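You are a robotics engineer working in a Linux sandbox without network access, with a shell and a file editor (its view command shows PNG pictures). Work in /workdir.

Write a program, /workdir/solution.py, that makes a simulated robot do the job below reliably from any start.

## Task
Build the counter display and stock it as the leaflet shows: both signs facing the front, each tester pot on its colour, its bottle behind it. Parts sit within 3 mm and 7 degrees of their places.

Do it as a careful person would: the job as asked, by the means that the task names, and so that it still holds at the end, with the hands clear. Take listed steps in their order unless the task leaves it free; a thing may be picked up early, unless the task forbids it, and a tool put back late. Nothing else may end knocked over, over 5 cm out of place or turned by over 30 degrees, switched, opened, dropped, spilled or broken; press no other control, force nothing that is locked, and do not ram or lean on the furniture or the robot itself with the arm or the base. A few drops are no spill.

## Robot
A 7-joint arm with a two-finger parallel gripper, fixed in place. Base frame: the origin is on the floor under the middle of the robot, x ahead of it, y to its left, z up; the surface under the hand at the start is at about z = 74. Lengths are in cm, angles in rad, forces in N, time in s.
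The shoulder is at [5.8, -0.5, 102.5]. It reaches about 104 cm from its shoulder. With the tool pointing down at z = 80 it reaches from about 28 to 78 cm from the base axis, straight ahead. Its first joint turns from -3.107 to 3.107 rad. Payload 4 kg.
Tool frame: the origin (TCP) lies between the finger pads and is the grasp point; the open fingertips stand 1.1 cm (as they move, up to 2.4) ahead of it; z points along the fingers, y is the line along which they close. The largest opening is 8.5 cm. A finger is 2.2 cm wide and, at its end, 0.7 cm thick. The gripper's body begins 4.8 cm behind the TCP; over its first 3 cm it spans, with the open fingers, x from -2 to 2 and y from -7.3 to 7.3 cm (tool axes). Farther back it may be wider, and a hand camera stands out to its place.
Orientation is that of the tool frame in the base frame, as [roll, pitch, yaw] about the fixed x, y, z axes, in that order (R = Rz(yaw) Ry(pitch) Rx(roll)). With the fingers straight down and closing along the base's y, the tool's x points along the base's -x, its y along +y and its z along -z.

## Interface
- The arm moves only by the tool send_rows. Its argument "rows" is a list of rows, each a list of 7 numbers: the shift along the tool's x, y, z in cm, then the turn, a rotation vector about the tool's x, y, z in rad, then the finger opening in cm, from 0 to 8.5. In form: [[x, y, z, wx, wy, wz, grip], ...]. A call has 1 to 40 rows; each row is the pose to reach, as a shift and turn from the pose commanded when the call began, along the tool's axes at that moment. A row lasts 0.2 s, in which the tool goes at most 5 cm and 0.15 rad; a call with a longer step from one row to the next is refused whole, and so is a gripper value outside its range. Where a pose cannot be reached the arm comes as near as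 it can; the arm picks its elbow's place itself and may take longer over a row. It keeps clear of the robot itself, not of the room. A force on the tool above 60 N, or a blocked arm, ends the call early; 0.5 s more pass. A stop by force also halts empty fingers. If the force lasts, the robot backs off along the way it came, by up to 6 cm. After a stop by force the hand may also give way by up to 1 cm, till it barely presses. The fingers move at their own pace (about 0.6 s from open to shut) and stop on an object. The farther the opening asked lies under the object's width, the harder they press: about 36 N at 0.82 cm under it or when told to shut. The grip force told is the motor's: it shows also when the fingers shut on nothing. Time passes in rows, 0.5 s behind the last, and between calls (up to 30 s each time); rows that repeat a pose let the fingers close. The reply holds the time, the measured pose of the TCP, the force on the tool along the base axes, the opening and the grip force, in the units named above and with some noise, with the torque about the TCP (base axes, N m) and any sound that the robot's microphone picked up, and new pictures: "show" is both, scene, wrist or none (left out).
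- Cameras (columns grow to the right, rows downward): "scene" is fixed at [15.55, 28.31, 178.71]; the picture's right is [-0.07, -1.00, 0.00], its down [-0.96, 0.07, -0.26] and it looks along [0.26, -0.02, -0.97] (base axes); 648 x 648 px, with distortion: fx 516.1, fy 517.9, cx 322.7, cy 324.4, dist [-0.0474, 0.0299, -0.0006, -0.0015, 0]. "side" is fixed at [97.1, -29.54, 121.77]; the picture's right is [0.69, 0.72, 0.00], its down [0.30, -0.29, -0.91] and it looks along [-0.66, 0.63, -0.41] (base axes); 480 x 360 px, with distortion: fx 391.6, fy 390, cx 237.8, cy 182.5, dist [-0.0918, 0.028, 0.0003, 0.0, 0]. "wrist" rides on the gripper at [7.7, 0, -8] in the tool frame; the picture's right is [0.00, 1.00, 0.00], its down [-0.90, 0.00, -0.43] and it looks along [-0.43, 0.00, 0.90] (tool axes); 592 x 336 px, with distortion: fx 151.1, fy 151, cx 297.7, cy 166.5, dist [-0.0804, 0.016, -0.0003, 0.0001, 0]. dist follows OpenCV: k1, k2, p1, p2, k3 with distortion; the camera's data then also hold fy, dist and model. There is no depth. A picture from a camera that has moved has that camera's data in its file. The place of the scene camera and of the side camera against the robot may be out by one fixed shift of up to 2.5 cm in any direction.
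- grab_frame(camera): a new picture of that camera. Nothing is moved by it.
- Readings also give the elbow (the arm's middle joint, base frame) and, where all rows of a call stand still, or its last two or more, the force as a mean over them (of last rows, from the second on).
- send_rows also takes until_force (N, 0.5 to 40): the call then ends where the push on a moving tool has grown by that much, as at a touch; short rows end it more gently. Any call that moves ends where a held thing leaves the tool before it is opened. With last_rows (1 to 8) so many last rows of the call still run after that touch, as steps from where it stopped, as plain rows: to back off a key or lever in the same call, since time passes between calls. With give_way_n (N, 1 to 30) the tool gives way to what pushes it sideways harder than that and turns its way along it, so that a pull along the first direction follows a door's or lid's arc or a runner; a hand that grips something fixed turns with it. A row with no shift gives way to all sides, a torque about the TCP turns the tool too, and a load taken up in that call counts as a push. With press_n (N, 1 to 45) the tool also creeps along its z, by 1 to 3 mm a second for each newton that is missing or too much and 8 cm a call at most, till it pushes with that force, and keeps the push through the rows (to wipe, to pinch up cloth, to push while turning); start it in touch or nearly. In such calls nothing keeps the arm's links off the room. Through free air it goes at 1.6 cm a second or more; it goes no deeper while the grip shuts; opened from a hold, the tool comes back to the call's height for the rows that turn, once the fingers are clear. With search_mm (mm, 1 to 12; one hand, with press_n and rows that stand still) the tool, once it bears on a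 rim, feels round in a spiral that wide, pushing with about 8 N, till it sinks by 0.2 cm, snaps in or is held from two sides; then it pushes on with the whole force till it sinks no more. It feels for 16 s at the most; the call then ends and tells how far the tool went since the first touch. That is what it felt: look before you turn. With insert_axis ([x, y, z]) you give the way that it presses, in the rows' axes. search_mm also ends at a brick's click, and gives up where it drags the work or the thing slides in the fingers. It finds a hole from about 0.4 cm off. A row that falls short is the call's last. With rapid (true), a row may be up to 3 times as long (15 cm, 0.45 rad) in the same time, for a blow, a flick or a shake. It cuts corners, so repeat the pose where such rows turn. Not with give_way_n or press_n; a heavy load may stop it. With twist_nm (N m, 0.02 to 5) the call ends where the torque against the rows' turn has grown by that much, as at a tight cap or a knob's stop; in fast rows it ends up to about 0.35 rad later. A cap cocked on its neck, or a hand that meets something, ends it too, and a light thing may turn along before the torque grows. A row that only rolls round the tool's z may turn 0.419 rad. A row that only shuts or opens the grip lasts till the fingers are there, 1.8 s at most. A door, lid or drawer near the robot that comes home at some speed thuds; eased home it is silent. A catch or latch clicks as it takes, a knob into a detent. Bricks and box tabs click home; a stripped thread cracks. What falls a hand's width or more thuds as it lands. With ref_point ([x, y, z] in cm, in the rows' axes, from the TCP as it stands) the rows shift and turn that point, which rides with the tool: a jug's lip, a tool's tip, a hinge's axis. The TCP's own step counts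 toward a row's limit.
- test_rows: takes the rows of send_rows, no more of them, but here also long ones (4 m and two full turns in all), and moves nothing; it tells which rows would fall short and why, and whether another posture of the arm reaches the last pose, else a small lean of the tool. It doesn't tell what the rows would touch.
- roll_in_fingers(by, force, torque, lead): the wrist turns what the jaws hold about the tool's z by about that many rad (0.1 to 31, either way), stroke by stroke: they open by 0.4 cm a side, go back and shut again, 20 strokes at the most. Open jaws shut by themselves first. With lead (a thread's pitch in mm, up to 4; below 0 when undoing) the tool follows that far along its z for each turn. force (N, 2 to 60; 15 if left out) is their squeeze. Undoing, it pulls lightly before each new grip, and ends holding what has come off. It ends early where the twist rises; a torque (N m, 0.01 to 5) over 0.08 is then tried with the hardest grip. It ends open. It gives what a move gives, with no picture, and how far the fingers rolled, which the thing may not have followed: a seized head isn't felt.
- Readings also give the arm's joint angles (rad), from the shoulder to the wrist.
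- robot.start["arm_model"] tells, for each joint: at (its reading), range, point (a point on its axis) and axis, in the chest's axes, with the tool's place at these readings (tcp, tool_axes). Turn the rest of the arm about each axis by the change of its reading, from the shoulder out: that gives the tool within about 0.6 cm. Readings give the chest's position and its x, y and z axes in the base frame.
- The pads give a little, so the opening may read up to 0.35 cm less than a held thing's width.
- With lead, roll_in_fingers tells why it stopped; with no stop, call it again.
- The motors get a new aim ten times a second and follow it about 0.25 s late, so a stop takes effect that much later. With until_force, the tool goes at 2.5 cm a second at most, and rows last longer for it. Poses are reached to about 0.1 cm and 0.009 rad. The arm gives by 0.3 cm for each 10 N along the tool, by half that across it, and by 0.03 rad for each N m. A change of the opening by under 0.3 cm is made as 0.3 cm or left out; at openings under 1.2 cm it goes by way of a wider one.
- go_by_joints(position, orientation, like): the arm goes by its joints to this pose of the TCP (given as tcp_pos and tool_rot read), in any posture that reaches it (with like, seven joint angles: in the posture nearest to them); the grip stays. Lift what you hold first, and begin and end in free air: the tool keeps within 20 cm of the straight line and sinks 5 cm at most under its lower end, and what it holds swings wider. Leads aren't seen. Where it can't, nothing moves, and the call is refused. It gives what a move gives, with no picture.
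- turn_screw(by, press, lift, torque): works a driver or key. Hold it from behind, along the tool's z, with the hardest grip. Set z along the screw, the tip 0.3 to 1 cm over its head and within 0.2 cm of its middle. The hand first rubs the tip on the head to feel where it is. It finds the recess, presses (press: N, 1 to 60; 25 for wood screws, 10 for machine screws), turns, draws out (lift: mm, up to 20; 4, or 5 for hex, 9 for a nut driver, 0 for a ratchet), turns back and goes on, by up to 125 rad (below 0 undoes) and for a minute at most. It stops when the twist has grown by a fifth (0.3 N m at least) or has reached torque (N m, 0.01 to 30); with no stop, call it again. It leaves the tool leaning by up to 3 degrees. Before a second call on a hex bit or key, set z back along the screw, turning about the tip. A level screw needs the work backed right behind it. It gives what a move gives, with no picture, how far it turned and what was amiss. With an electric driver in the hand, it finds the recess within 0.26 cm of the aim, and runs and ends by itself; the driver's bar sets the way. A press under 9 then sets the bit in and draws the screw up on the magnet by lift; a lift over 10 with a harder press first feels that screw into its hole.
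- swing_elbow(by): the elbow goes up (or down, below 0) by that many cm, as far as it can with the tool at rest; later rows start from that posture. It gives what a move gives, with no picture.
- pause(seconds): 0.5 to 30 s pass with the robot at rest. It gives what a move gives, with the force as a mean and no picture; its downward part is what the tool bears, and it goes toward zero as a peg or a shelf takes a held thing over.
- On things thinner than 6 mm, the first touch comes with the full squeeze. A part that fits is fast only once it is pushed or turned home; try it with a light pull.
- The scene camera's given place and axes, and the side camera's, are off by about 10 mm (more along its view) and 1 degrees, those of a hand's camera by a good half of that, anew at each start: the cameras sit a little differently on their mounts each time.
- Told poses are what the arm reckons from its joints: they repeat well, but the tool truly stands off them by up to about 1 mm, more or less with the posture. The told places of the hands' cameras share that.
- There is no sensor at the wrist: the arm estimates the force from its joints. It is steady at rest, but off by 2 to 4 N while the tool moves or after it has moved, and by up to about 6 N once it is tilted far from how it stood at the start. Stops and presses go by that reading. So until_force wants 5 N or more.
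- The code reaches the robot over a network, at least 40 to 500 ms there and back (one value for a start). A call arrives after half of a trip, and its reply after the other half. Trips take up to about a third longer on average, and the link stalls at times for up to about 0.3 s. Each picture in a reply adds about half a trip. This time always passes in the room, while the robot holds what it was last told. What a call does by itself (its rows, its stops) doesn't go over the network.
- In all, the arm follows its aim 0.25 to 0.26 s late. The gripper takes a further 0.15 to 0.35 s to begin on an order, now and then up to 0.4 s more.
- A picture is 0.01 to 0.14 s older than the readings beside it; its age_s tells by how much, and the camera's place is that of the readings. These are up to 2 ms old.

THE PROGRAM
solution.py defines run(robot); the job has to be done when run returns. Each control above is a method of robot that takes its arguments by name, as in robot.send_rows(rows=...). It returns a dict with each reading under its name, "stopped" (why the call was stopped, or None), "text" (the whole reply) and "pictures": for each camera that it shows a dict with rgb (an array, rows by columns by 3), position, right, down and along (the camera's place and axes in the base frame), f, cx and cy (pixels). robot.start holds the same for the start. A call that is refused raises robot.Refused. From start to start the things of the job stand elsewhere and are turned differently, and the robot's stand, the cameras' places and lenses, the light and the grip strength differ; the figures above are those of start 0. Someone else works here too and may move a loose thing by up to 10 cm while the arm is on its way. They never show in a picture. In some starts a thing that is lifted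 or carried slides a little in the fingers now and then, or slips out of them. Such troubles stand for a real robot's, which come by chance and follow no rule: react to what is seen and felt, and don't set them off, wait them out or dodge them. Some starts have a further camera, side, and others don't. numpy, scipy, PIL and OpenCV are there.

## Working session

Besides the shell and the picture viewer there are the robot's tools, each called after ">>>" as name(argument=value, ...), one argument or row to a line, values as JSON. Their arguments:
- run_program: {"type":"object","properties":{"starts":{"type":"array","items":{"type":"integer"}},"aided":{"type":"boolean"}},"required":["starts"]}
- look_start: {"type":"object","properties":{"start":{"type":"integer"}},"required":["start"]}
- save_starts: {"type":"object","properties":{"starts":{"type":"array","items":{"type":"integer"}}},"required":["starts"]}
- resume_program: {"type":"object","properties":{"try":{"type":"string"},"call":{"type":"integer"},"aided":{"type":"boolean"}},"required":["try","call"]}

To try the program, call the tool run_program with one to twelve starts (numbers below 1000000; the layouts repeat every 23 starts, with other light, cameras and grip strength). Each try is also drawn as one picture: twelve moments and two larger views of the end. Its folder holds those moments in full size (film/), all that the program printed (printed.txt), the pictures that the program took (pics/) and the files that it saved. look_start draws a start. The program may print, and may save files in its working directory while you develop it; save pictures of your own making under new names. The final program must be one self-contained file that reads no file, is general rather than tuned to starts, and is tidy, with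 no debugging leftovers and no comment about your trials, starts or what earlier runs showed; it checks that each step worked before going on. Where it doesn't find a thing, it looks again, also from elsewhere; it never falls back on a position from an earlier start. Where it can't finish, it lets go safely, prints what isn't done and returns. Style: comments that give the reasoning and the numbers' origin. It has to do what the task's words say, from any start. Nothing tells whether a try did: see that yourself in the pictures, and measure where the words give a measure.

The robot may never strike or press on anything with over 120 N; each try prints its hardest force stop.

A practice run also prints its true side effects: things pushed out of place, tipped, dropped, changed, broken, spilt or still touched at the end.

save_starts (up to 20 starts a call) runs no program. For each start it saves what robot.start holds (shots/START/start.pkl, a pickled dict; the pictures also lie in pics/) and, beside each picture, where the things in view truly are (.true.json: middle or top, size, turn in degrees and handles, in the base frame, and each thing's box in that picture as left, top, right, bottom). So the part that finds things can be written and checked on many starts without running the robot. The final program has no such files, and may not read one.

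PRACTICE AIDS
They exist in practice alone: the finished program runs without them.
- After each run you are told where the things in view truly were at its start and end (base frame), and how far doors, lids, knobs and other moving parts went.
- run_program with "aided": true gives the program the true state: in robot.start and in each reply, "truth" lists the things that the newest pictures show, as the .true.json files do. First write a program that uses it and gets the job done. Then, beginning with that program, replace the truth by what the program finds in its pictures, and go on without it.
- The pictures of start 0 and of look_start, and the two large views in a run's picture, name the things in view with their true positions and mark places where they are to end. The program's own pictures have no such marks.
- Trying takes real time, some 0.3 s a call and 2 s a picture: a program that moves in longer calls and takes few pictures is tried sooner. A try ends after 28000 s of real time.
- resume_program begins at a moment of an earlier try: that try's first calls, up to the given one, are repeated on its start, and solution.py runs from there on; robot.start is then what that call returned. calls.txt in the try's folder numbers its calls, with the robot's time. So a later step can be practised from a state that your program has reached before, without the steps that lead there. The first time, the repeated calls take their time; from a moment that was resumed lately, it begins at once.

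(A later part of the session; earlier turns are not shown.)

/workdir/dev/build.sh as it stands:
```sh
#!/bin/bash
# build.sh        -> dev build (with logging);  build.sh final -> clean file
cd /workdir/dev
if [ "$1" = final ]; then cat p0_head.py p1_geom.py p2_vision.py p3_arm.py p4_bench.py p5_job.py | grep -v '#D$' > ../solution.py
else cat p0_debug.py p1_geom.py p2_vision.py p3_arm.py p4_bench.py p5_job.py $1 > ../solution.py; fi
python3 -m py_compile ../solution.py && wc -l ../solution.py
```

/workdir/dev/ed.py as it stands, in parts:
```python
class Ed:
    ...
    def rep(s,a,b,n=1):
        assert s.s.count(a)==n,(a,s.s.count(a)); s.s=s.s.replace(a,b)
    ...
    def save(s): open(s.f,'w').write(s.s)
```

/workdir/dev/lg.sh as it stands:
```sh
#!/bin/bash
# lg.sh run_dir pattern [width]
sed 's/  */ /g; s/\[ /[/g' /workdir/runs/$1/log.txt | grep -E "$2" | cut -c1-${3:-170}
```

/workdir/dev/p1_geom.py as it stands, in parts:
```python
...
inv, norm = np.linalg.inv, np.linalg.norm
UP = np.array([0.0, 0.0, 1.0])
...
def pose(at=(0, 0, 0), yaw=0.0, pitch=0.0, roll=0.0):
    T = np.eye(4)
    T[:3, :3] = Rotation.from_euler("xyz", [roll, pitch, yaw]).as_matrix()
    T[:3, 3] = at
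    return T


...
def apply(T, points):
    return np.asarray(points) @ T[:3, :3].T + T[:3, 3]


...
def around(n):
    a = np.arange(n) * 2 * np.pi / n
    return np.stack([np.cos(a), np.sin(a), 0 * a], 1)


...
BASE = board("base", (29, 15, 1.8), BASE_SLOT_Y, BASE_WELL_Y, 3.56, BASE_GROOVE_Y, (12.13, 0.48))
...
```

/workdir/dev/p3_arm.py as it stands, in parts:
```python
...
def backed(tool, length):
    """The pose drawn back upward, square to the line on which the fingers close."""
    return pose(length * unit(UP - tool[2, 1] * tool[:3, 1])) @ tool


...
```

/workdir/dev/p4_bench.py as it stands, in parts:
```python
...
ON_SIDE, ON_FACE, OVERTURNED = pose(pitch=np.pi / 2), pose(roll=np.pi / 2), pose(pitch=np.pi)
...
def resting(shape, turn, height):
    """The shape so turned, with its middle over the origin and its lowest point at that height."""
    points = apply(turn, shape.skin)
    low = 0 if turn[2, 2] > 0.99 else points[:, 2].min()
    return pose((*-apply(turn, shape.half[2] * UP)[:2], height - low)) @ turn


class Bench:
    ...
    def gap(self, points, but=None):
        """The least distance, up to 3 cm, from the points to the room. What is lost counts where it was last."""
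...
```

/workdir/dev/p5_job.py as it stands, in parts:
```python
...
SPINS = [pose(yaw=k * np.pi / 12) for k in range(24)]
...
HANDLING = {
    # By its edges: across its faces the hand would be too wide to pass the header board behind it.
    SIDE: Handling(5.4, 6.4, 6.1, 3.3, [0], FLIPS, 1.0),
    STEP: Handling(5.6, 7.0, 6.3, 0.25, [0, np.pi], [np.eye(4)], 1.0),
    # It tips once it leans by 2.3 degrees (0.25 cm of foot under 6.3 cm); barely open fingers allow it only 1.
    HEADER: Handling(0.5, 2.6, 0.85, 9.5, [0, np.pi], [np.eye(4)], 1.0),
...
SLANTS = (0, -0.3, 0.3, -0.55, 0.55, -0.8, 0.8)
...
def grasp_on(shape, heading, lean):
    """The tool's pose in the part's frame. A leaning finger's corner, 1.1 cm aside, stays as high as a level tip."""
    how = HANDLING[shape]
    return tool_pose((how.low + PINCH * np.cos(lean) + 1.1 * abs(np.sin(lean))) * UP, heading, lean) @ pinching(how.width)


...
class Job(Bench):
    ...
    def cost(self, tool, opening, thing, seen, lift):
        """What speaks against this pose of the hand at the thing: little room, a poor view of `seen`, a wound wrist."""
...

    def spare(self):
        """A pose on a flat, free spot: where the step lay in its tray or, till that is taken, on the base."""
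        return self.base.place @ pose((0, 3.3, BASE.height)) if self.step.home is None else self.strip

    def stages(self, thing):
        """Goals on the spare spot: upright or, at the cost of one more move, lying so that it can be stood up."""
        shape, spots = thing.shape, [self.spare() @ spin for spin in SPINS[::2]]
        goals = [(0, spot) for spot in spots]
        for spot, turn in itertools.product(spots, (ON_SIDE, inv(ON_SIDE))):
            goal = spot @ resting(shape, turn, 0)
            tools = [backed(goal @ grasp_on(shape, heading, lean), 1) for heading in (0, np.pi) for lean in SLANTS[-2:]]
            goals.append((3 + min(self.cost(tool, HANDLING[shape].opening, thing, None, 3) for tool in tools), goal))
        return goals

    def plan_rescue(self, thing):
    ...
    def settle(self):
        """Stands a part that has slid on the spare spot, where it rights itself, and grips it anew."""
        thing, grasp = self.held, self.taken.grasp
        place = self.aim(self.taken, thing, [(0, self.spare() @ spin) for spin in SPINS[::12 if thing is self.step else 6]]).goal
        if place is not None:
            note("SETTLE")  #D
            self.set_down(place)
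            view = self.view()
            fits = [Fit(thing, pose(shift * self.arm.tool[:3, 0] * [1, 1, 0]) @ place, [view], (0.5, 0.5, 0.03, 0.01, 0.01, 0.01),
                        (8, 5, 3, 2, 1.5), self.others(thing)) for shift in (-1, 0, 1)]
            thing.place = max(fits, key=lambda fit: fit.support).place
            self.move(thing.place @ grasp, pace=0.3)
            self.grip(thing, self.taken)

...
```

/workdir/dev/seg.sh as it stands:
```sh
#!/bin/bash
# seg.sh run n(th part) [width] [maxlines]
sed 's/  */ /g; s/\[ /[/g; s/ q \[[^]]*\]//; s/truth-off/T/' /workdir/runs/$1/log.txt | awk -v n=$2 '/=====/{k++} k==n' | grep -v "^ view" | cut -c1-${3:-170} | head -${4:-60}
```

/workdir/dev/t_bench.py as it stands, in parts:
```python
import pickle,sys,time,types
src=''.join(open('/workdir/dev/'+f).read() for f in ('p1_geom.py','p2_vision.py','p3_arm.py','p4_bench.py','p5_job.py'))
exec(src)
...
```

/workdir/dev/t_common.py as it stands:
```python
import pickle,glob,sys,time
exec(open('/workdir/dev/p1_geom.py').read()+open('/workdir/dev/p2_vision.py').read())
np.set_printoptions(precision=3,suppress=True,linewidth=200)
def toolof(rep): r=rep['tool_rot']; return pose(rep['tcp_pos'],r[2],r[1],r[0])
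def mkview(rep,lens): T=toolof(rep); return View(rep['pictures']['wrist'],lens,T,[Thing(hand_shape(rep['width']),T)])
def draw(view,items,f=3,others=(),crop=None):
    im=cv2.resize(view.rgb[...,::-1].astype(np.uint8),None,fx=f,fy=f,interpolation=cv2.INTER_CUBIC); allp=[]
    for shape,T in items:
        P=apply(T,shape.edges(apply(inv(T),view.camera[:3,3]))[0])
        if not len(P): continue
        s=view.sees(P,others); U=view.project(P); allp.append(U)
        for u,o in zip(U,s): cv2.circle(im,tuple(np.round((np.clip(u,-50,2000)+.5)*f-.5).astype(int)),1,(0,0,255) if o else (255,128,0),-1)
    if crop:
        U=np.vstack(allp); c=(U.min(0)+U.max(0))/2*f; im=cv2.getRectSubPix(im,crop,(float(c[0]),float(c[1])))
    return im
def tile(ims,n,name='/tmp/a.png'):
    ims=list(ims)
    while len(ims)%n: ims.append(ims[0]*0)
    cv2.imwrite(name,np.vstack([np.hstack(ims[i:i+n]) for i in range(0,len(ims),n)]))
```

```bash
cd /workdir/dev; export OMP_NUM_THREADS=1; cat ed.py
python3 - <<'E'
from ed import Ed
e=Ed('p5_job.py')
e.rep('''    def spare(self):
        """A pose on a flat, free spot: where the step lay in its tray or, till that is taken, on the base."""
        return self.base.place @ pose((0, 3.3, BASE.height)) if self.step.home is None else self.strip

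    def stages(self, thing):
        """Goals on the spare spot: upright or, at the cost of one more move, lying so that it can be stood up."""
        shape, spots = thing.shape, [self.spare() @ spin for spin in SPINS[::2]]
        goals = [(0, spot) for spot in spots]
        for spot, turn in itertools.product(spots, (ON_SIDE, inv(ON_SIDE))):
            goal = spot @ resting(shape, turn, 0)
            tools = [backed(goal @ grasp_on(shape, heading, lean), 1) for heading in (0, np.pi) for lean in SLANTS[-2:]]
            goals.append((3 + min(self.cost(tool, HANDLING[shape].opening, thing, None, 3) for tool in tools), goal))
        return goals
''','''    def spares(self, thing):
        """Poses on flat, free spots: where the step lay in its tray or, till that is taken, on the base."""
        if self.step.home is None:
            return [self.base.place @ pose((0, 3.3, BASE.height)) @ spin for spin in SPINS[::2]]
        if thing is self.step:
            return [self.strip @ spin for spin in SPINS[::12]]
        spots = [self.strip @ pose((x, 0, 0)) for x in (0, -8, 8)]
        return [spot @ spin for spot in spots if self.gap(apply(spot, 2 * around(8) + 3 * UP), thing) > 2.5 for spin in SPINS[::2]]

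    def stages(self, thing):
        """Goals on the spare spots: upright or, at the cost of more moves, lying; best so that it can be stood up."""
        shape, spots = thing.shape, self.spares(thing)
        goals = [(0, spot) for spot in spots]
        for spot, turn in itertools.product(spots, (ON_SIDE, inv(ON_SIDE))):
            goal = spot @ resting(shape, turn, 0)
            tools = [backed(goal @ grasp_on(shape, heading, lean), 1) for heading in (0, np.pi) for lean in SLANTS[-2:]]
            goals.append((3 + min(5, *(self.cost(tool, HANDLING[shape].opening, thing, None, 3) for tool in tools)), goal))
        return goals
''')
e.rep('''[(0, self.spare() @ spin) for spin in SPINS[::12 if thing is self.step else 6]]).goal''','''[(0, spot) for spot in self.spares(thing)]).goal''')
e.save()
E
for s in 5 10 16; do python3 t_resc.py $s $((s+1)); done; timeout 550 python3 t_resc.py 24 120 | grep -E "NONE|resc.*resc.*resc" | cut -c1-200
```

```text
class Ed:
    def __init__(s,f): s.f=f; s.s=open(f).read()
    def rep(s,a,b,n=1):
        assert s.s.count(a)==n,(a,s.s.count(a)); s.s=s.s.replace(a,b)
    def between(s,a,b,new):
        i=s.s.index(a); j=s.s.index(b,i); s.s=s.s[:i]+new+s.s[j:]
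    def save(s): open(s.f,'w').write(s.s)
5 pot tilt180 gap0.5 NONE (1s) at [67.8 19.7 75.6] leaf 15.0 base 10.6
10 pot tilt180 gap12.1 resc 9.5 w3.4 bite1.26 y[0. 1. 0.] ->89 (1s) resc 3.6 w3.4 bite0.80 y[0. 1. 0.] ->89 (0s) resc 1.1 w3.4 bite1.26 y[0. 1. 0.] ->0 (1s) PLAN 1.3 (2s)
16 bottle tilt89 gap1.0 NONE (0s) at [73.8 27.4 75.6] leaf 14.5 base 5.8
17 bottle tilt89 gap0.1 NONE (0s) at [67.2 18.  75.6] leaf 17.7 base 15.8
7 pot tilt89 gap0.2 NONE (0s) at [46.7 13.9 76.1] leaf 30.0 base 2.4
10 bottle tilt89 gap5.9 NONE (0s) at [89.4 18.4 75.6] leaf 17.2 base 30.8
17 bottle tilt89 gap3.0 NONE (0s) at [69.1 34.2 75.2] leaf 4.8 base 7.5
20 pot tilt180 gap3.0 resc 9.2 w3.4 bite1.26 y[0. 1. 0.] ->89 (1s) resc 3.6 w3.4 bite0.80 y[0. 1. 0.] ->89 (0s) resc 1.1 w3.4 bite1.26 y[0. 1. 0.] ->0 (0s) PLAN 1.5 (2s)
8 side tilt89 gap2.5 NONE (0s) at [21.  79.2 74.8] leaf 20.3 base 30.4
20 pot tilt179 gap7.7 resc 9.2 w3.4 bite1.26 y[0. 1. 0.] ->89 (1s) resc 3.6 w3.4 bite0.80 y[0. 1. 0.] ->89 (1s) resc 1.1 w3.4 bite1.26 y[0. 1. 0.] ->0 (1s) PLAN 1.3 (2s)
3 bottle tilt89 gap0.3 NONE (0s) at [75.3 34.8 75.6] leaf 4.8 base 4.0
16 side tilt89 gap1.0 resc 11.7 w6.5 bite0.30 y[0. 0. 1.] ->89 (0s) resc 5.3 w6.5 bite0.25 y[0. 0. 1.] ->89 (0s) resc 2.0 w5.4 bite0.26 y[0. 1. 0.] ->0 (0s) PLAN 0.3 (0s)
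```

```bash
cd /workdir/dev; ./build.sh x_drop.py
```

```text
1680 ../solution.py
```

>>> run_program(
  starts=[23,24,25,27],
  aided=true,
)

```text
start 23: the program ran to its end; ended at 1313 s after 381 calls; force stops 0; side effects: none; picture: runs/018_start23/film.png
truly, at the start (base frame, cm): display base middle [46.8, 34.7, 74.9], turned -133.0 degrees; display side middle [19.8, 57.3, 77.8], turned -45.0 degrees; display side middle [14.5, 52.0, 77.8], turned -45.0 degrees; display step middle [28.6, 54.1, 75.1], turned 45.0 degrees; header board middle [18.9, 63.8, 80.9], turned 45.0 degrees; front sign middle [27.9, 65.4, 76.0], turned 45.0 degrees; tester pot middle [58.5, 16.3, 76.0], turned -48.0 degrees; tester bottle middle [73.1, 18.6, 78.0], turned -48.0 degrees; tester pot middle [72.4, 28.7, 76.0], turned -48.0 degrees; tester bottle middle [59.2, 6.2, 78.0], turned -48.0 degrees; tester pot middle [53.8, 10.9, 76.0], turned 131.0 degrees; tester bottle middle [77.8, 24.9, 78.0], turned 129.0 degrees; tester pot middle [63.1, 20.5, 76.0], turned -48.0 degrees; tester bottle middle [63.8, 10.4, 78.0], turned -48.0 degrees; tester pot middle [67.7, 24.6, 76.0], turned -48.0 degrees; tester bottle middle [68.4, 14.5, 78.0], turned -48.0 degrees
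truly, at the end (base frame, cm): display base middle [46.8, 34.7, 74.9], turned -133.0 degrees; display side middle [41.1, 22.4, 78.0], turned -133.0 degrees; display side middle [58.7, 41.1, 78.0], turned -133.0 degrees; display step middle [49.9, 31.8, 81.0], turned -133.0 degrees; header board middle [51.2, 30.5, 87.0], turned -133.0 degrees; front sign middle [42.3, 39.1, 76.4], turned -133.0 degrees; tester pot middle [51.5, 43.4, 76.6], turned 33.0 degrees; tester bottle middle [55.9, 39.4, 84.5], turned -166.0 degrees; tester pot middle [48.2, 40.1, 76.6], turned -122.0 degrees; tester bottle middle [52.6, 35.9, 84.5], turned -30.0 degrees; tester pot middle [45.0, 36.5, 76.6], turned -76.0 degrees; tester bottle middle [49.3, 32.4, 84.5], turned 32.0 degrees; tester pot middle [41.6, 33.0, 76.6], turned -164.0 degrees; tester bottle middle [45.9, 28.9, 84.5], turned -102.0 degrees; tester pot middle [38.4, 29.6, 76.6], turned 61.0 degrees; tester bottle middle [42.6, 25.4, 84.5], turned -43.0 degrees
VERDICT ok

start 24: the program ran to its end; ended at 1548 s after 417 calls; force stops 0; side effects: none; picture: runs/018_start24/film.png
truly, at the start (base frame, cm): display base middle [48.4, 37.6, 74.9], turned -146.0 degrees; display side middle [19.8, 64.3, 77.8], turned -45.0 degrees; display side middle [14.5, 59.0, 77.8], turned -45.0 degrees; display step middle [28.7, 61.2, 75.1], turned 45.0 degrees; header board middle [18.9, 70.9, 80.9], turned 45.0 degrees; front sign middle [27.9, 72.5, 76.0], turned 45.0 degrees; tester pot middle [57.8, 23.2, 76.0], turned -47.0 degrees; tester bottle middle [72.4, 25.8, 78.0], turned -47.0 degrees; tester pot middle [71.5, 35.8, 76.0], turned -47.0 degrees; tester bottle middle [58.7, 13.2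, 78.0], turned -47.0 degrees; tester pot middle [53.3, 19.0, 76.0], turned -47.0 degrees; tester bottle middle [76.9, 30.0, 78.0], turned -47.0 degrees; tester pot middle [62.4, 27.4, 76.0], turned -47.0 degrees; tester bottle middle [63.3, 17.4, 78.0], turned -47.0 degrees; tester pot middle [67.0, 31.6, 76.0], turned -47.0 degrees; tester bottle middle [67.8, 21.6, 78.0], turned -47.0 degrees
truly, at the end (base frame, cm): display base middle [48.4, 37.6, 74.9], turned -146.0 degrees; display side middle [40.2, 27.0, 78.0], turned 34.0 degrees; display side middle [61.4, 41.2, 78.0], turned -146.0 degrees; display step middle [50.8, 34.1, 81.0], turned -146.0 degrees; header board middle [51.8, 32.6, 87.0], turned -146.0 degrees; front sign middle [44.9, 42.9, 76.4], turned -146.0 degrees; tester pot middle [54.8, 45.2, 76.6], turned 76.0 degrees; tester bottle middle [58.3, 40.1, 84.5], turned 30.0 degrees; tester pot middle [50.9, 42.5, 76.6], turned -60.0 degrees; tester bottle middle [54.3, 37.5, 84.5], turned 63.0 degrees; tester pot middle [47.0, 39.8, 76.6], turned -131.0 degrees; tester bottle middle [50.3, 34.9, 84.5], turned 47.0 degrees; tester pot middle [43.0, 37.1, 76.6], turned -129.0 degrees; tester bottle middle [46.3, 32.2, 84.5], turned 65.0 degrees; tester pot middle [39.0, 34.4, 76.6], turned -44.0 degrees; tester bottle middle [42.3, 29.5, 84.5], turned -177.0 degrees
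VERDICT ['side 0.05/180']

start 25: the program ran to its end; ended at 1111 s after 325 calls; force stops 0; side effects: none; picture: runs/018_start25/film.png
truly, at the start (base frame, cm): display base middle [49.7, 29.8, 74.9], turned -45.0 degrees; display side middle [26.9, 50.2, 77.8], turned -45.0 degrees; display side middle [21.6, 44.9, 77.8], turned -45.0 degrees; display step middle [35.7, 47.0, 75.1], turned 45.0 degrees; header board middle [26.0, 56.8, 80.9], turned 45.0 degrees; front sign middle [35.0, 58.3, 76.0], turned 45.0 degrees; tester pot middle [66.1, 9.1, 76.0], turned -46.0 degrees; tester bottle middle [80.6, 11.9, 78.0], turned -46.0 degrees; tester pot middle [79.6, 21.9, 76.0], turned -46.0 degrees; tester bottle middle [67.1, -1.0, 78.0], turned -46.0 degrees; tester pot middle [61.6, 4.8, 76.0], turned -46.0 degrees; tester bottle middle [86.2, 17.2, 78.0], turned 164.0 degrees; tester pot middle [70.6, 13.4, 76.0], turned -46.0 degrees; tester bottle middle [71.6, 3.3, 78.0], turned -46.0 degrees; tester pot middle [75.1, 17.7, 76.0], turned -46.0 degrees; tester bottle middle [76.1, 7.6, 78.0], turned -46.0 degrees
truly, at the end (base frame, cm): display base middle [49.8, 29.8, 74.9], turned -45.0 degrees; display side middle [43.8, 42.0, 78.0], turned -45.0 degrees; display side middle [61.9, 23.8, 78.0], turned 135.0 degrees; display step middle [52.9, 32.9, 81.0], turned -45.0 degrees; header board middle [54.1, 34.1, 87.0], turned -45.0 degrees; front sign middle [45.3, 25.4, 76.4], turned -45.0 degrees; tester pot middle [41.2, 34.8, 76.6], turned -156.0 degrees; tester bottle middle [65.3, 21.7, 75.3], turned -66.0 degrees; tester pot middle [44.6, 31.4, 76.6], turned 92.0 degrees; tester bottle middle [48.8, 35.6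, 84.5], turned -19.0 degrees; tester pot middle [48.0, 28.0, 76.6], turned -88.0 degrees; tester bottle middle [52.3, 32.2, 84.5], turned 167.0 degrees; tester pot middle [51.3, 24.6, 76.6], turned -13.0 degrees; tester bottle middle [55.6, 28.9, 84.5], turned -62.0 degrees; tester pot middle [54.7, 21.2, 76.6], turned -11.0 degrees; tester bottle middle [59.0, 25.5, 84.5], turned 74.0 degrees
Not done: a bottle is not in its place; no grasp suits it.
VERDICT ['side 0.06/180', 'bottle 4.80/0']

start 27: the program ran to its end; ended at 1257 s after 314 calls; force stops 0; side effects: none; picture: runs/018_start27/film.png
truly, at the start (base frame, cm): display base middle [39.0, 36.9, 74.9], turned 131.0 degrees; display side middle [11.1, 55.9, 77.8], turned -46.0 degrees; display side middle [5.7, 50.7, 77.8], turned -46.0 degrees; display step middle [19.9, 52.6, 75.1], turned 44.0 degrees; header board middle [10.3, 62.5, 80.9], turned 44.0 degrees; front sign middle [19.4, 63.9, 76.0], turned 44.0 degrees; tester pot middle [51.7, 15.4, 76.0], turned -44.0 degrees; tester bottle middle [66.0, 18.8, 78.0], turned -44.0 degrees; tester pot middle [64.6, 28.8, 76.0], turned -44.0 degrees; tester bottle middle [53.2, 5.3, 78.0], turned -44.0 degrees; tester pot middle [47.2, 9.2, 76.0], turned 0.0 degrees; tester bottle middle [70.3, 23.3, 78.0], turned -44.0 degrees; tester pot middle [56.0, 19.8, 76.0], turned -44.0 degrees; tester bottle middle [57.5, 9.8, 78.0], turned -44.0 degrees; tester pot middle [60.3, 24.3, 76.0], turned -44.0 degrees; tester bottle middle [61.8, 14.3, 78.0], turned -44.0 degrees
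truly, at the end (base frame, cm): display base middle [39.0, 36.9, 74.9], turned 131.0 degrees; display side middle [44.3, 24.4, 78.0], turned 131.0 degrees; display side middle [27.3, 43.6, 78.0], turned 132.0 degrees; display step middle [35.8, 34.0, 81.0], turned 132.0 degrees; header board middle [34.2, 32.5, 87.0], turned 132.0 degrees; front sign middle [43.7, 41.0, 76.4], turned 131.0 degrees; tester pot middle [47.3, 31.5, 76.6], turned -32.0 degrees; tester bottle middle [42.7, 27.4, 84.5], turned -50.0 degrees; tester pot middle [44.2, 34.9, 76.6], turned -149.0 degrees; tester bottle middle [39.6, 31.0, 84.5], turned 53.0 degrees; tester pot middle [60.8, 40.8, 75.7], turned -142.0 degrees; tester bottle middle [49.0, 57.9, 75.3], turned 46.0 degrees; tester pot middle [37.8, 42.2, 76.6], turned -59.0 degrees; tester bottle middle [34.5, 35.8, 83.0], turned 29.0 degrees; tester pot middle [34.6, 45.8, 76.6], turned 139.0 degrees; tester bottle middle [30.1, 41.9, 84.5], turned 30.0 degrees
Not done: the display is not finished or not checked; the arm fell short.
VERDICT ['header board 0.43/4', 'bottle 2.71/90', 'bottle 3.10/90', 'pot 4.76/0']
```

```bash
cd /workdir/dev; for r in 25 27; do echo "--- $r"; ./lg.sh 018_start$r "=====|FORCED|TROUBLE|spot.*NONE|STAGE|SETTLE|DRAW|HOST" 170 | awk '/=====/{h=$0;n++;next} {if(h){print n,h;h=""} print}'; done
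```

```text
--- 25
2 ===== side
FORCED DROP side 3 20 [41.71 34.42 84.74]
TROUBLE side forced drop [41.7 34.45 84.74] truth-off [3.08 -0.24 5.29] tilt 90
STAGE side 2.004 takes 40 w 5.4 bite 0.257 lean [0.55 0.016] -0.994 tilt 88.494 0.072
3 ===== step
FORCED DROP step 15 22 [52.73 32.84 87. ]
TROUBLE step forced drop [52.72 32.84 87. ] truth-off [4.92 -1.36 9.8 ] tilt 0
5 ===== bottle
FORCED DROP bottle 29 62 [57.58 29.13 107.21]
TROUBLE bottle forced drop [57.67 29.2 107.22] truth-off [-7.51 6.65 28.45] tilt 90
TROUBLE bottle no grasp suits it [55.58 29.09 111.55] truth-off [-9.04 6.84 32.78] tilt 90
TROUBLE bottle no grasp suits it [69.02 22.95 88.54] truth-off [3.86 2.12 9.77] tilt 90
7 ===== bottle
FORCED DROP bottle 9 24 [52.87 31.55 112.37]
TROUBLE bottle forced drop [52.91 31.54 112.33] truth-off [5.13 -3.05 24.56] tilt 0
STAGE bottle 3.876 takes 25 w 2.6 bite 0.8 lean [0. -0.] -0.001 tilt 89.96 90.0
STAGE bottle 1.116 takes 32 w 2.6 bite 1.107 lean [0.55 -0. ] -1.021 tilt 90.0 0.0
9 ===== bottle
TROUBLE bottle the arm fell short [59.48 25.55 95.3 ] truth-off [0.06 0.34 0.68] tilt 3
TROUBLE bottle the arm fell short [59.14 25.35 96.04] truth-off [0.07 0.36 0.7 ] tilt 0
10 ===== pot
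FORCED DROP pot 10 35 [56.67 18.98 90.79]
TROUBLE pot forced drop [56.65 18.99 90.79] truth-off [-2.76 3.14 13.67] tilt 0
11 ===== pot
FORCED DROP pot 19 30 [44.47 31.04 93.88]
TROUBLE pot forced drop [44.49 31.01 93.9 ] truth-off [3.28 -3.32 15.79] tilt 0
spot pot [] NONE
--- 27
2 ===== side
FORCED DROP side 8 34 [14.88 47.65 84.42]
TROUBLE side forced drop [14.85 47.73 84.48] truth-off [1.82 -0.61 2.23] tilt 0
6 ===== bottle
FORCED DROP bottle 15 22 [39.75 31.11 92.92]
TROUBLE bottle forced drop [39.7 31.12 92.94] truth-off [-3.38 3.37 4.9 ] tilt 0
spot bottle [] NONE
STAGE bottle 1.515 takes 10 w 2.6 bite 1.157 lean [0.55 -0. ] -1.036 tilt 90.856 0.0
8 ===== bottle
FORCED DROP bottle 23 36 [33.62 38.42 111.1 ]
TROUBLE bottle forced drop [33.64 38.42 111.07] truth-off [-1.13 2.56 24.51] tilt 90
spot bottle [] NONE
spot bottle [] NONE
TROUBLE bottle it is nowhere to be seen [27.3 46.9 99.87] truth-off [-7.82 11.52 13.36] tilt 90
spot bottle [] NONE
spot bottle [] NONE
TROUBLE bottle it is nowhere to be seen [27.26 46.87 100.01] truth-off [-7.87 11.52 13.51] tilt 90
11 ===== pot
FORCED DROP pot 20 39 [47.11 34.43 97.78]
TROUBLE pot forced drop [47.16 34.41 97.76] truth-off [-0.39 2.62 19.64] tilt 0
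STAGE pot 1.363 takes 9 w 3.4 bite 1.257 lean [0.55 -0. ] -1.011 tilt 89.423 0.0
TROUBLE pot the hand has no free way [19.53 52.48 80.8 ] truth-off [0.09 -0. 0.79] tilt 0
12 ===== pot
TROUBLE pot it is not between the fingers [47.39 8.83 78.32] truth-off [-9.21 1.25 0.81] tilt 0
FORCED DROP pot 14 31 [45.19 38.55 95.35]
TROUBLE pot forced drop [45.18 38.56 95.35] truth-off [0.93 3.19 17.24] tilt 0
TROUBLE pot no grasp suits it [53.45 43.79 100.79] truth-off [-6.98 2.83 23.56] tilt 89
TROUBLE pot no grasp suits it [61.9 38.51 88.47] truth-off [1.07 -1.9 11.23] tilt 89
16 ===== bottle
TROUBLE bottle the arm fell short [35.77 41.87 124.48] truth-off [6.39 -0.17 36.48] tilt 0
TROUBLE bottle the arm fell short [35.77 41.91 124.37] truth-off [6.39 -0.13 36.37] tilt 0
TROUBLE bottle the arm fell short [35.76 41.76 124.27] truth-off [6.38 -0.31 36.27] tilt 0
TROUBLE bottle the arm fell short [35.76 41.79 124.18] truth-off [6.38 -0.28 36.18] tilt 0
TROUBLE bottle the arm fell short [35.78 41.8 123.99] truth-off [6.4 -0.3 35.99] tilt 0
TROUBLE bottle the arm fell short [35.74 41.71 123.9 ] truth-off [6.33 -0.39 35.9 ] tilt 0
TROUBLE bottle the arm fell short [35.74 41.68 123.82] truth-off [6.33 -0.45 35.82] tilt 0
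TROUBLE bottle the arm fell short [35.72 41.69 123.61] truth-off [6.31 -0.44 35.61] tilt 0
TROUBLE bottle the arm fell short [35.72 41.57 123.55] truth-off [6.31 -0.59 35.55] tilt 0
TROUBLE bottle the arm fell short [35.72 41.59 123.41] truth-off [6.31 -0.57 35.41] tilt 0
```

View /workdir/runs/018_start27/film.png

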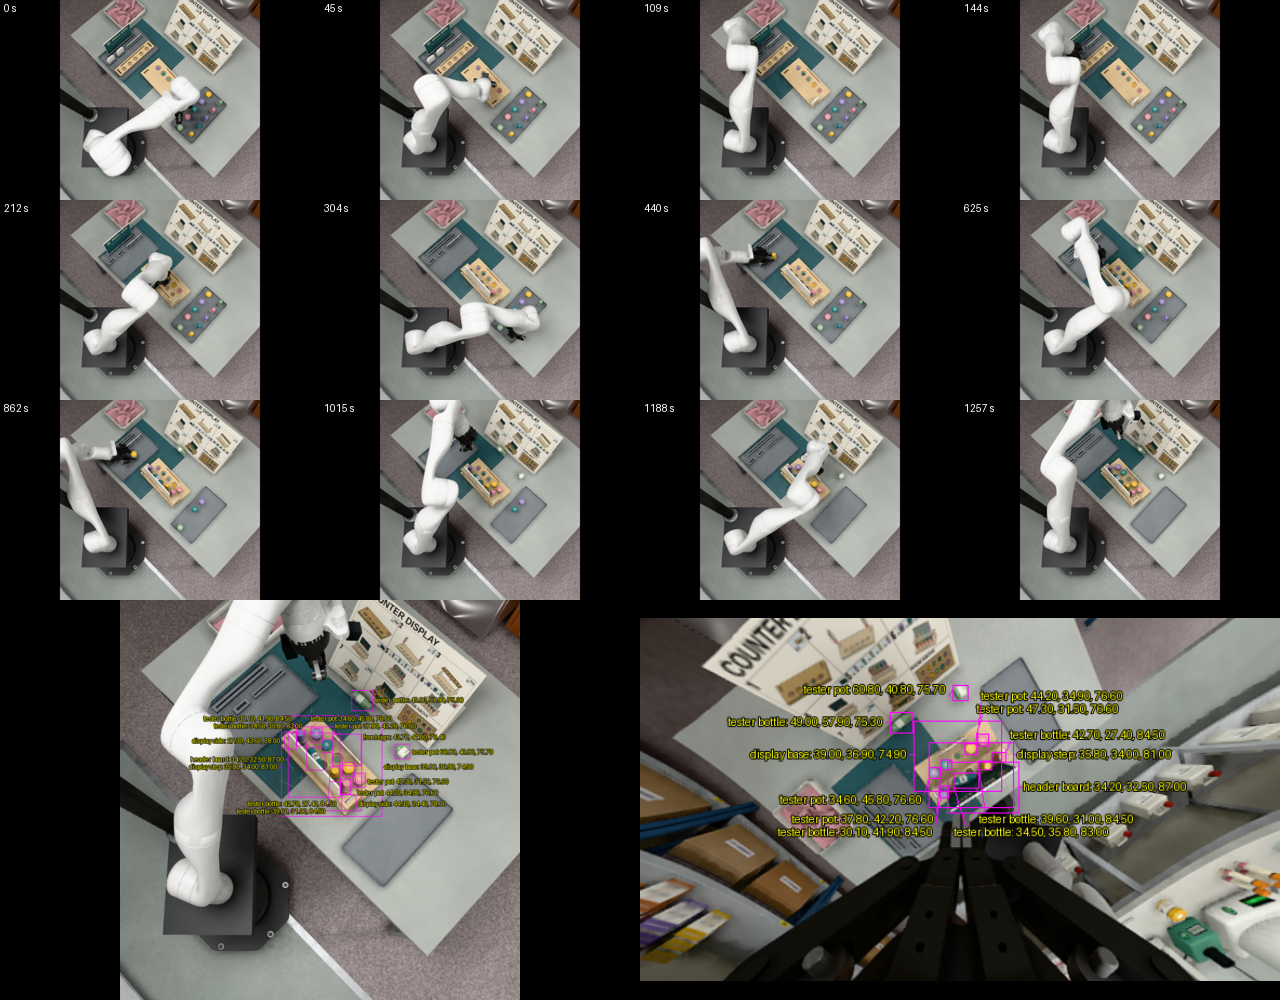

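```bash
cd /workdir/dev; echo "--- 25/9"; ./seg.sh 018_start25 9 230 60 | grep -B3 -A3 TROUBLE | cut -c1-260; echo "--- 27/16"; sed 's/  */ /g; s/\[ /[/g' ../runs/018_start27/log.txt | awk '/=====/{k++} k==16' | grep -v "^ view" | cut -c1-330 | head -14
```

```text
--- 25/9
 go 0.0 0 12.5 1
 [673s] rows 24 [64.7 19.64 98.77] F [0.8 1.1 -1. ] M [-0.1 0.05 -0.06] w 2.09 ff 22.2 
 [678s] rows 21 [59.48 25.55 95.3 ] F [-1.7 -0.9 30.1] M [0.3 -0.76 0.01] w 2.09 ff 22.5 
TROUBLE bottle the arm fell short [59.48 25.55 95.3 ] T [0.06 0.34 0.68] tilt 3
 [680s] rows 7 [59.14 25.35 96.04] F [-0.9 0.6 0.1] M [-0.17 -0.28 -0.07] w 2.09 ff 22.8 
TROUBLE bottle the arm fell short [59.14 25.35 96.04] T [0.07 0.36 0.7 ] tilt 0
 [682s] rows 7 [59.15 25.35 99.07] F [-0.4 0.7 -1.9] M [0.03 -0.17 -0.08] w 2.09 ff 22.9 
 go 0.0 0 0.0 0
 [684s] rows 8 [50.31 29.93 97.71] F [-1. 0.3 -0.6] M [0.04 -0.34 0.06] w 2.09 ff 22.4 
--- 27/16
===== bottle
 go 22.5 1 10.0 1
 [1230s] rows 32 [26.86 36.35 104.28] F [0. -1.4 -0.3] M [0.26 0.12 0.03] w 0.0 ff 24.0 q [0.6 0.3 -0.8 1.6 0.5 1.3 1.4] 
 go 22.5 1 0.0 0
 [1238s] rows 32 [40.23 41.47 100.79] F [0.1 -1.3 -2.5] M [0.25 0.03 -0.13] w 0.0 ff 23.8 q [0.8 0.8 -0.4 0.8 0.3 1.8 0. ] 
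 go 0.0 0 17.5 1
 [1244s] rows 34 [35.77 41.87 124.48] F [-0.4 -0.9 0. ] M [0.34 0.05 0.11] w 0.0 ff 24.1 q [1.2 0.6 0.3 0.5 -0. 2.1 -0.7] out of reach, approached as far as the arm can: row 21 (row 21: joint 6 at its end (1 is at the shoulder); short by 0.6 cm and 0.14 rad)
TROUBLE bottle the arm fell short [35.77 41.87 124.48] truth-off [6.39 -0.17 36.48] tilt 0
 go 0.0 0 0.0 0
 [1245s] rows 21 [35.77 41.91 124.37] F [-0.4 -1.2 -0.1] M [0.34 0.02 0.15] w 0.0 ff 24.2 q [1.2 0.6 0.3 0.5 0. 2. -0.7] out of reach, approached as far as the arm can: row 1 (row 1: joint 6 at its end (1 is at the shoulder); short by 0.7 cm and 0.14 rad)
TROUBLE bottle the arm fell short [35.77 41.91 124.37] truth-off [6.39 -0.13 36.37] tilt 0
 go 0.0 0 0.0 0
 [1246s] rows 21 [35.76 41.76 124.27] F [-0.7 -1.4 -0.5] M [0.36 0.07 0.15] w 0.0 ff 24.4 q [1.2 0.6 0.3 0.5 0. 2. -0.7] out of reach, approached as far as the arm can: row 1 (row 1: joint 6 at its end (1 is at the shoulder); short by 0.7 cm and 0.14 rad)
TROUBLE bottle the arm fell short [35.76 41.76 124.27] truth-off [6.38 -0.31 36.27] tilt 0
```

```bash
cd /workdir/dev; ./seg.sh 018_start27 11 200 80 | grep -A14 STAGE | cut -c1-200; ./seg.sh 018_start27 11 200 80 | grep -B6 -A6 "no free" | cut -c1-200
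```

```text
STAGE pot 1.363 takes 9 w 3.4 bite 1.257 lean [0.55 -0. ] -1.011 tilt 89.423 0.0
 go 0.0 0 0.0 0
 [841s] rows 25 [58.64 46.16 91.37] F [0.2 -0.3 0.1] M [0.32 0.27 -0.12] w 4.6 ff 0.0 
 [845s] rows 16 [61.83 44.78 84.39] F [-0.2 -1.8 0.3] M [0.47 0.01 -0.06] w 4.6 ff 0.1 
fit pot sup 0.803 80 d [-0.026 0.001 -0.088 0.025 -0.009 0. ] T [0.05 0.09 -0.05] tilt 89
 [847s] rows 4 [61.82 44.85 80.9 ] F [1.3 -2.1 1.7] M [0.3 0.29 0.22] w 4.6 ff 0.1 
 [850s] rows 11 until_force=8 [61.83 44.9 76.99] F [0.9 -1.1 0.4] M [0.27 0.25 0.15] w 4.6 ff 0.1 
bite 1.257 1.212
fit pot sup 0.713 71 d [0.055 -0.007 0.055 -0.018 0.035 -0. ] T [0.03 0.03 0.06] tilt 89
fit pot sup 0.728 151 d [-0.014 -0.003 0.014 0.005 0.008 0. ] T [0.04 0.02 0.06] tilt 89
 [852s] rows 6 [61.84 44.91 77.01] F [1.2 -0.8 0.4] M [0.28 0.28 0.16] w 3.4 ff 27.7 
closed 3.4 27.7
 [855s] rows 6 [61.83 44.93 79.47] F [0.9 -1.7 -1.5] M [0.57 0.19 0.01] w 3.4 ff 28.0 
 go 0.0 0 7.5 1
 [862s] rows 27 [18.8 52.32 80.76] F [0.5 -1.5 1.4] M [0.11 0.23 0.34] w 3.4 ff 27.3 
bite 1.089 1.042
fit pot sup 0.739 79 d [-0.105 -0.009 -0.004 -0. -0. -0. ] T [0.2 0.03 -0.16] tilt 0
fit pot sup 0.776 158 d [0.093 0.009 0.034 -0. -0. 0. ] T [0.12 -0. -0.13] tilt 0
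 [893s] rows 6 [19.39 52.5 78.29] F [0. -1.1 0.6] M [0.29 0.07 0.01] w 3.45 ff 26.6 
closed 3.45 26.6
 [895s] rows 6 [19.53 52.48 80.8 ] F [1.1 -0.8 -0.8] M [0.27 0.08 -0.13] w 3.45 ff 26.4 
TROUBLE pot the hand has no free way [19.53 52.48 80.8 ] T [0.09 -0. 0.79] tilt 0
 [899s] rows 7 [19.48 52.47 83.74] F [1.3 -1.1 -1.6] M [0.22 0.25 -0.08] w 3.45 ff 26.6 
 go 0.0 0 15.0 1
 [906s] rows 30 [40.31 40. 108.54] F [0. -3.2 -1. ] M [0.64 0.11 0.03] w 3.45 ff 26.6 
base? 0.782 205 T [-0.06 -0.09 -0.02] tilt 0
 go 0.0 0 20.0 1
 [912s] rows 16 [44.16 35.43 83.28] F [0.3 -1.1 -0.1] M [0.44 0.03 0.05] w 3.45 ff 26.4 
```

```bash
cd /workdir/dev; sed 's/  */ /g; s/\[ /[/g' ../runs/018_start25/log.txt | awk '/=====/{k++} k==9' | cut -c1-250 | head -44 | grep -v "^fit"
```

```text
===== bottle
plan bottle 1.462 lean 0.15 wind 2.18 -2.214
 go 7.5 1 0.0 0
 [655s] rows 28 [68.65 15.27 91.76] F [-0.1 0.5 0.2] M [-0.13 -0.1 0.02] w 3.77 ff 0.1 q [0.2 1.2 -0.7 0.4 0.7 1.8 0.3] 
 [659s] rows 17 [76.09 7.89 87.11] F [-1.8 0.4 1.1] M [-0.13 -0.28 0.12] w 3.77 ff 0.1 q [-0. 1.2 -0.9 0.7 0.9 1.5 1.9] 
 view 94
 [660s] rows 4 [75.86 7.78 85.01] F [-0.7 -0.9 0.3] M [0.16 -0.22 0.04] w 3.77 ff 0.1 q [-0.1 1.2 -0.9 0.7 0.9 1.4 1.9] 
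 [663s] rows 9 until_force=8 [76.05 7.75 82.19] F [0. 0.3 1.1] M [-0.02 -0.13 0.14] w 3.77 ff 0.0 q [-0.1 1.2 -0.9 0.7 1. 1.4 1.8] 
 view 95
bite 0.955 0.949
 [665s] rows 6 [76.06 7.76 82.22] F [0.1 0.3 1.1] M [-0.01 -0.18 0.09] w 2.09 ff 22.6 q [-0.1 1.2 -0.9 0.7 1. 1.4 1.8] 
closed 2.09 22.6
 [667s] rows 6 [75.99 7.8 84.73] F [-1.2 -0.4 -1.8] M [0.05 -0.33 -0.19] w 2.09 ff 22.4 q [-0.1 1.2 -0.9 0.7 0.9 1.4 1.9] 
 go 0.0 0 12.5 1
 [673s] rows 24 [64.7 19.64 98.77] F [0.8 1.1 -1. ] M [-0.1 0.05 -0.06] w 2.09 ff 22.2 q [0.1 1. -0.7 0.5 0.5 1.8 -1. ] 
 [678s] rows 21 [59.48 25.55 95.3 ] F [-1.7 -0.9 30.1] M [0.3 -0.76 0.01] w 2.09 ff 22.5 q [0.1 0.7 -0.5 1.2 0.2 1.1 -2.4] 
TROUBLE bottle the arm fell short [59.48 25.55 95.3 ] truth-off [0.06 0.34 0.68] tilt 3
 [680s] rows 7 [59.14 25.35 96.04] F [-0.9 0.6 0.1] M [-0.17 -0.28 -0.07] w 2.09 ff 22.8 q [0.1 0.7 -0.5 1.2 0.2 1.2 -2.4] 
TROUBLE bottle the arm fell short [59.14 25.35 96.04] truth-off [0.07 0.36 0.7 ] tilt 0
 [682s] rows 7 [59.15 25.35 99.07] F [-0.4 0.7 -1.9] M [0.03 -0.17 -0.08] w 2.09 ff 22.9 q [0.1 0.7 -0.5 1.1 0.2 1.3 -2.4] 
 go 0.0 0 0.0 0
 [684s] rows 8 [50.31 29.93 97.71] F [-1. 0.3 -0.6] M [0.04 -0.34 0.06] w 2.09 ff 22.4 q [0.3 0.6 -0.4 1.3 0.3 1.3 -2.7] 
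 view 96
base? 0.971 225 truth-off [-0.07 0.05 -0.06] tilt 0
 go 0.0 0 5.0 1
 [688s] rows 12 [59.01 25.33 93.1 ] F [-0.8 0.7 0.4] M [-0.21 -0.22 -0.03] w 2.09 ff 22.6 q [0.1 0.7 -0.5 1.2 0.2 1.1 -2.4] 
 view 97
HAND bottle 0.651 0.695 63 foot [0.031 0.118 -0.029] r -0.02 truth-off [0.06 0.03 -0.18] tilt 0 w 2.09
 [690s] rows 8 until_force=8 [58.94 25.28 91.16] F [-0.3 0.9 0.6] M [-0.22 -0.16 0.06] w 2.09 ff 22.7 q [0.1 0.8 -0.5 1.3 0.2 1.1 -2.4] 
 view 98
HAND bottle 0.529 0.722 71 foot [-0.034 -0.23 -1.394] r 0.023 truth-off [-0.01 0.08 -0.12] tilt 0 w 2.09
 [695s] rows 26 until_force=6 [58.99 25.33 88.71] F [0.1 -0.6 0.5] M [0.09 0.02 0.07] w 2.09 ff 22.1 q [0.1 0.8 -0.5 1.3 0.3 1. -2.4] stopped in row 22: TOUCH 
DOWN -0.04
 [696s] rows 5 [59. 25.32 88.81] F [0.6 -0.4 -0.1] M [0.05 -0.05 -0.01] w 2.09 ff 22.9 q [0.1 0.8 -0.5 1.3 0.3 1. -2.4] 
 [698s] rows 5 [59. 25.32 88.81] F [0.7 -0.3 0.3] M [0.06 -0.05 -0.01] w 2.75 ff 0.0 q [0.1 0.8 -0.5 1.3 0.3 1. -2.4] 
 [701s] rows 8 [59.01 25.29 92.49] F [-0.8 0.2 0.2] M [-0.07 -0.19 -0.16] w 2.75 ff 0.0 q [0.1 0.7 -0.5 1.3 0.2 1.1 -2.4] 
 view 99
```

```bash
cd /workdir/dev; cat t_tr.py t_run.py; sed 's/  */ /g; s/\[ /[/g' ../runs/018_start25/log.txt | awk '/=====/{k++} k==5' | grep -E "view|spot|TROUB|stock" | cut -c1-200 | tail -22
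```

```text
# t_tr.py run:pattern:nth:back ... -> the view just before the nth log line matching pattern
from t_run import *
import re
ims=[]
for a in sys.argv[1:]:
    run,pat,n,back=a.split(':'); v=None; k=0
    for l in open(f'/workdir/runs/{run}/log.txt'):
        m=re.match(r'\s+view (\d+)',l)
        if m: v=int(m.group(1))
        if re.search(pat,l):
            k+=1
            if k==int(n): break
    D=pickle.load(open(f'/workdir/runs/{run}/dump.pkl','rb'))
    for b in map(int,back.split(',')):
        im=D['views'][v-b]['rgb'][...,::-1].copy(); im=cv2.resize(im[:,60:532],None,fx=1.1,fy=1.1,interpolation=cv2.INTER_CUBIC); cv2.putText(im,f'{run} v{v-b}',(5,20),0,.6,(0,0,255),2); ims.append(im)
tile(ims,3)
from t_common import *
def load_run(name):
    D=pickle.load(open(f'/workdir/runs/{name}/dump.pkl','rb'))
    lens=Lens.__new__(Lens); lens.__dict__.update(D['lens'])
    V=[]
    for d in D['views']:
        v=View(d,lens,d['tool'],[Thing(hand_shape(round(d['width'],1)),d['tool'])]); v.truth=d['truth']; v.width=d['width']; V.append(v)
    return V,D
SH={'display base':BASE,'display step':STEP,'display side':SIDE,'header board':HEADER,'front sign':SIGN,'tester pot':POT,'tester bottle':BOTTLE}
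def truepose(t):
    shape=SH[t['name']]
    return pose(np.array(t['centre'])-[0,0,t['size'][2]/2],np.radians(t['yaw']))
def show(name,idx,n=3,f=1.05,crop=None):
    V,D=load_run(name); ims=[]
    for i in idx:
        im=V[i].rgb[...,::-1].astype(np.uint8)
        if crop: im=im[crop[1]:crop[3],crop[0]:crop[2]]
        im=cv2.resize(im,None,fx=f,fy=f,interpolation=cv2.INTER_CUBIC); cv2.putText(im,str(i),(5,20),0,.7,(0,0,255),2); ims.append(im)
    tile(ims,n)
if __name__=='__main__':
    a=sys.argv
    show(a[1],[int(x) for x in a[2].split(',')],int(a[3]) if len(a)>3 else 3,float(a[4]) if len(a)>4 else 1.05,[int(x) for x in a[5].split(',')] if len(a)>5 else None)
 view 48
TROUBLE bottle forced drop [57.67 29.2 107.22] truth-off [-7.51 6.65 28.45] tilt 90
 view 49
 view 50
 view 51
 view 52
stock 1 []
spot bottle [(0.93, 0.78, 90, 176), (0.74, 0.65, 85, 195)] truth-off [0.02 0.07 -0.06] tilt 90
 view 53
 view 54
 view 55
 view 56
stock 4 []
spot bottle [(1.05, 0.8, 91, 237), (0.77, 0.63, 82, 253)] truth-off [0.07 0.02 -0.08] tilt 90
TROUBLE bottle no grasp suits it [55.58 29.09 111.55] truth-off [-9.04 6.84 32.78] tilt 90
 view 57
 view 58
 view 59
 view 60
stock 4 []
spot bottle [(1.08, 0.8, 88, 252), (0.66, 0.51, 102, 251)] truth-off [0.06 -0.01 0. ] tilt 90
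TROUBLE bottle no grasp suits it [69.02 22.95 88.54] truth-off [3.86 2.12 9.77] tilt 90
```

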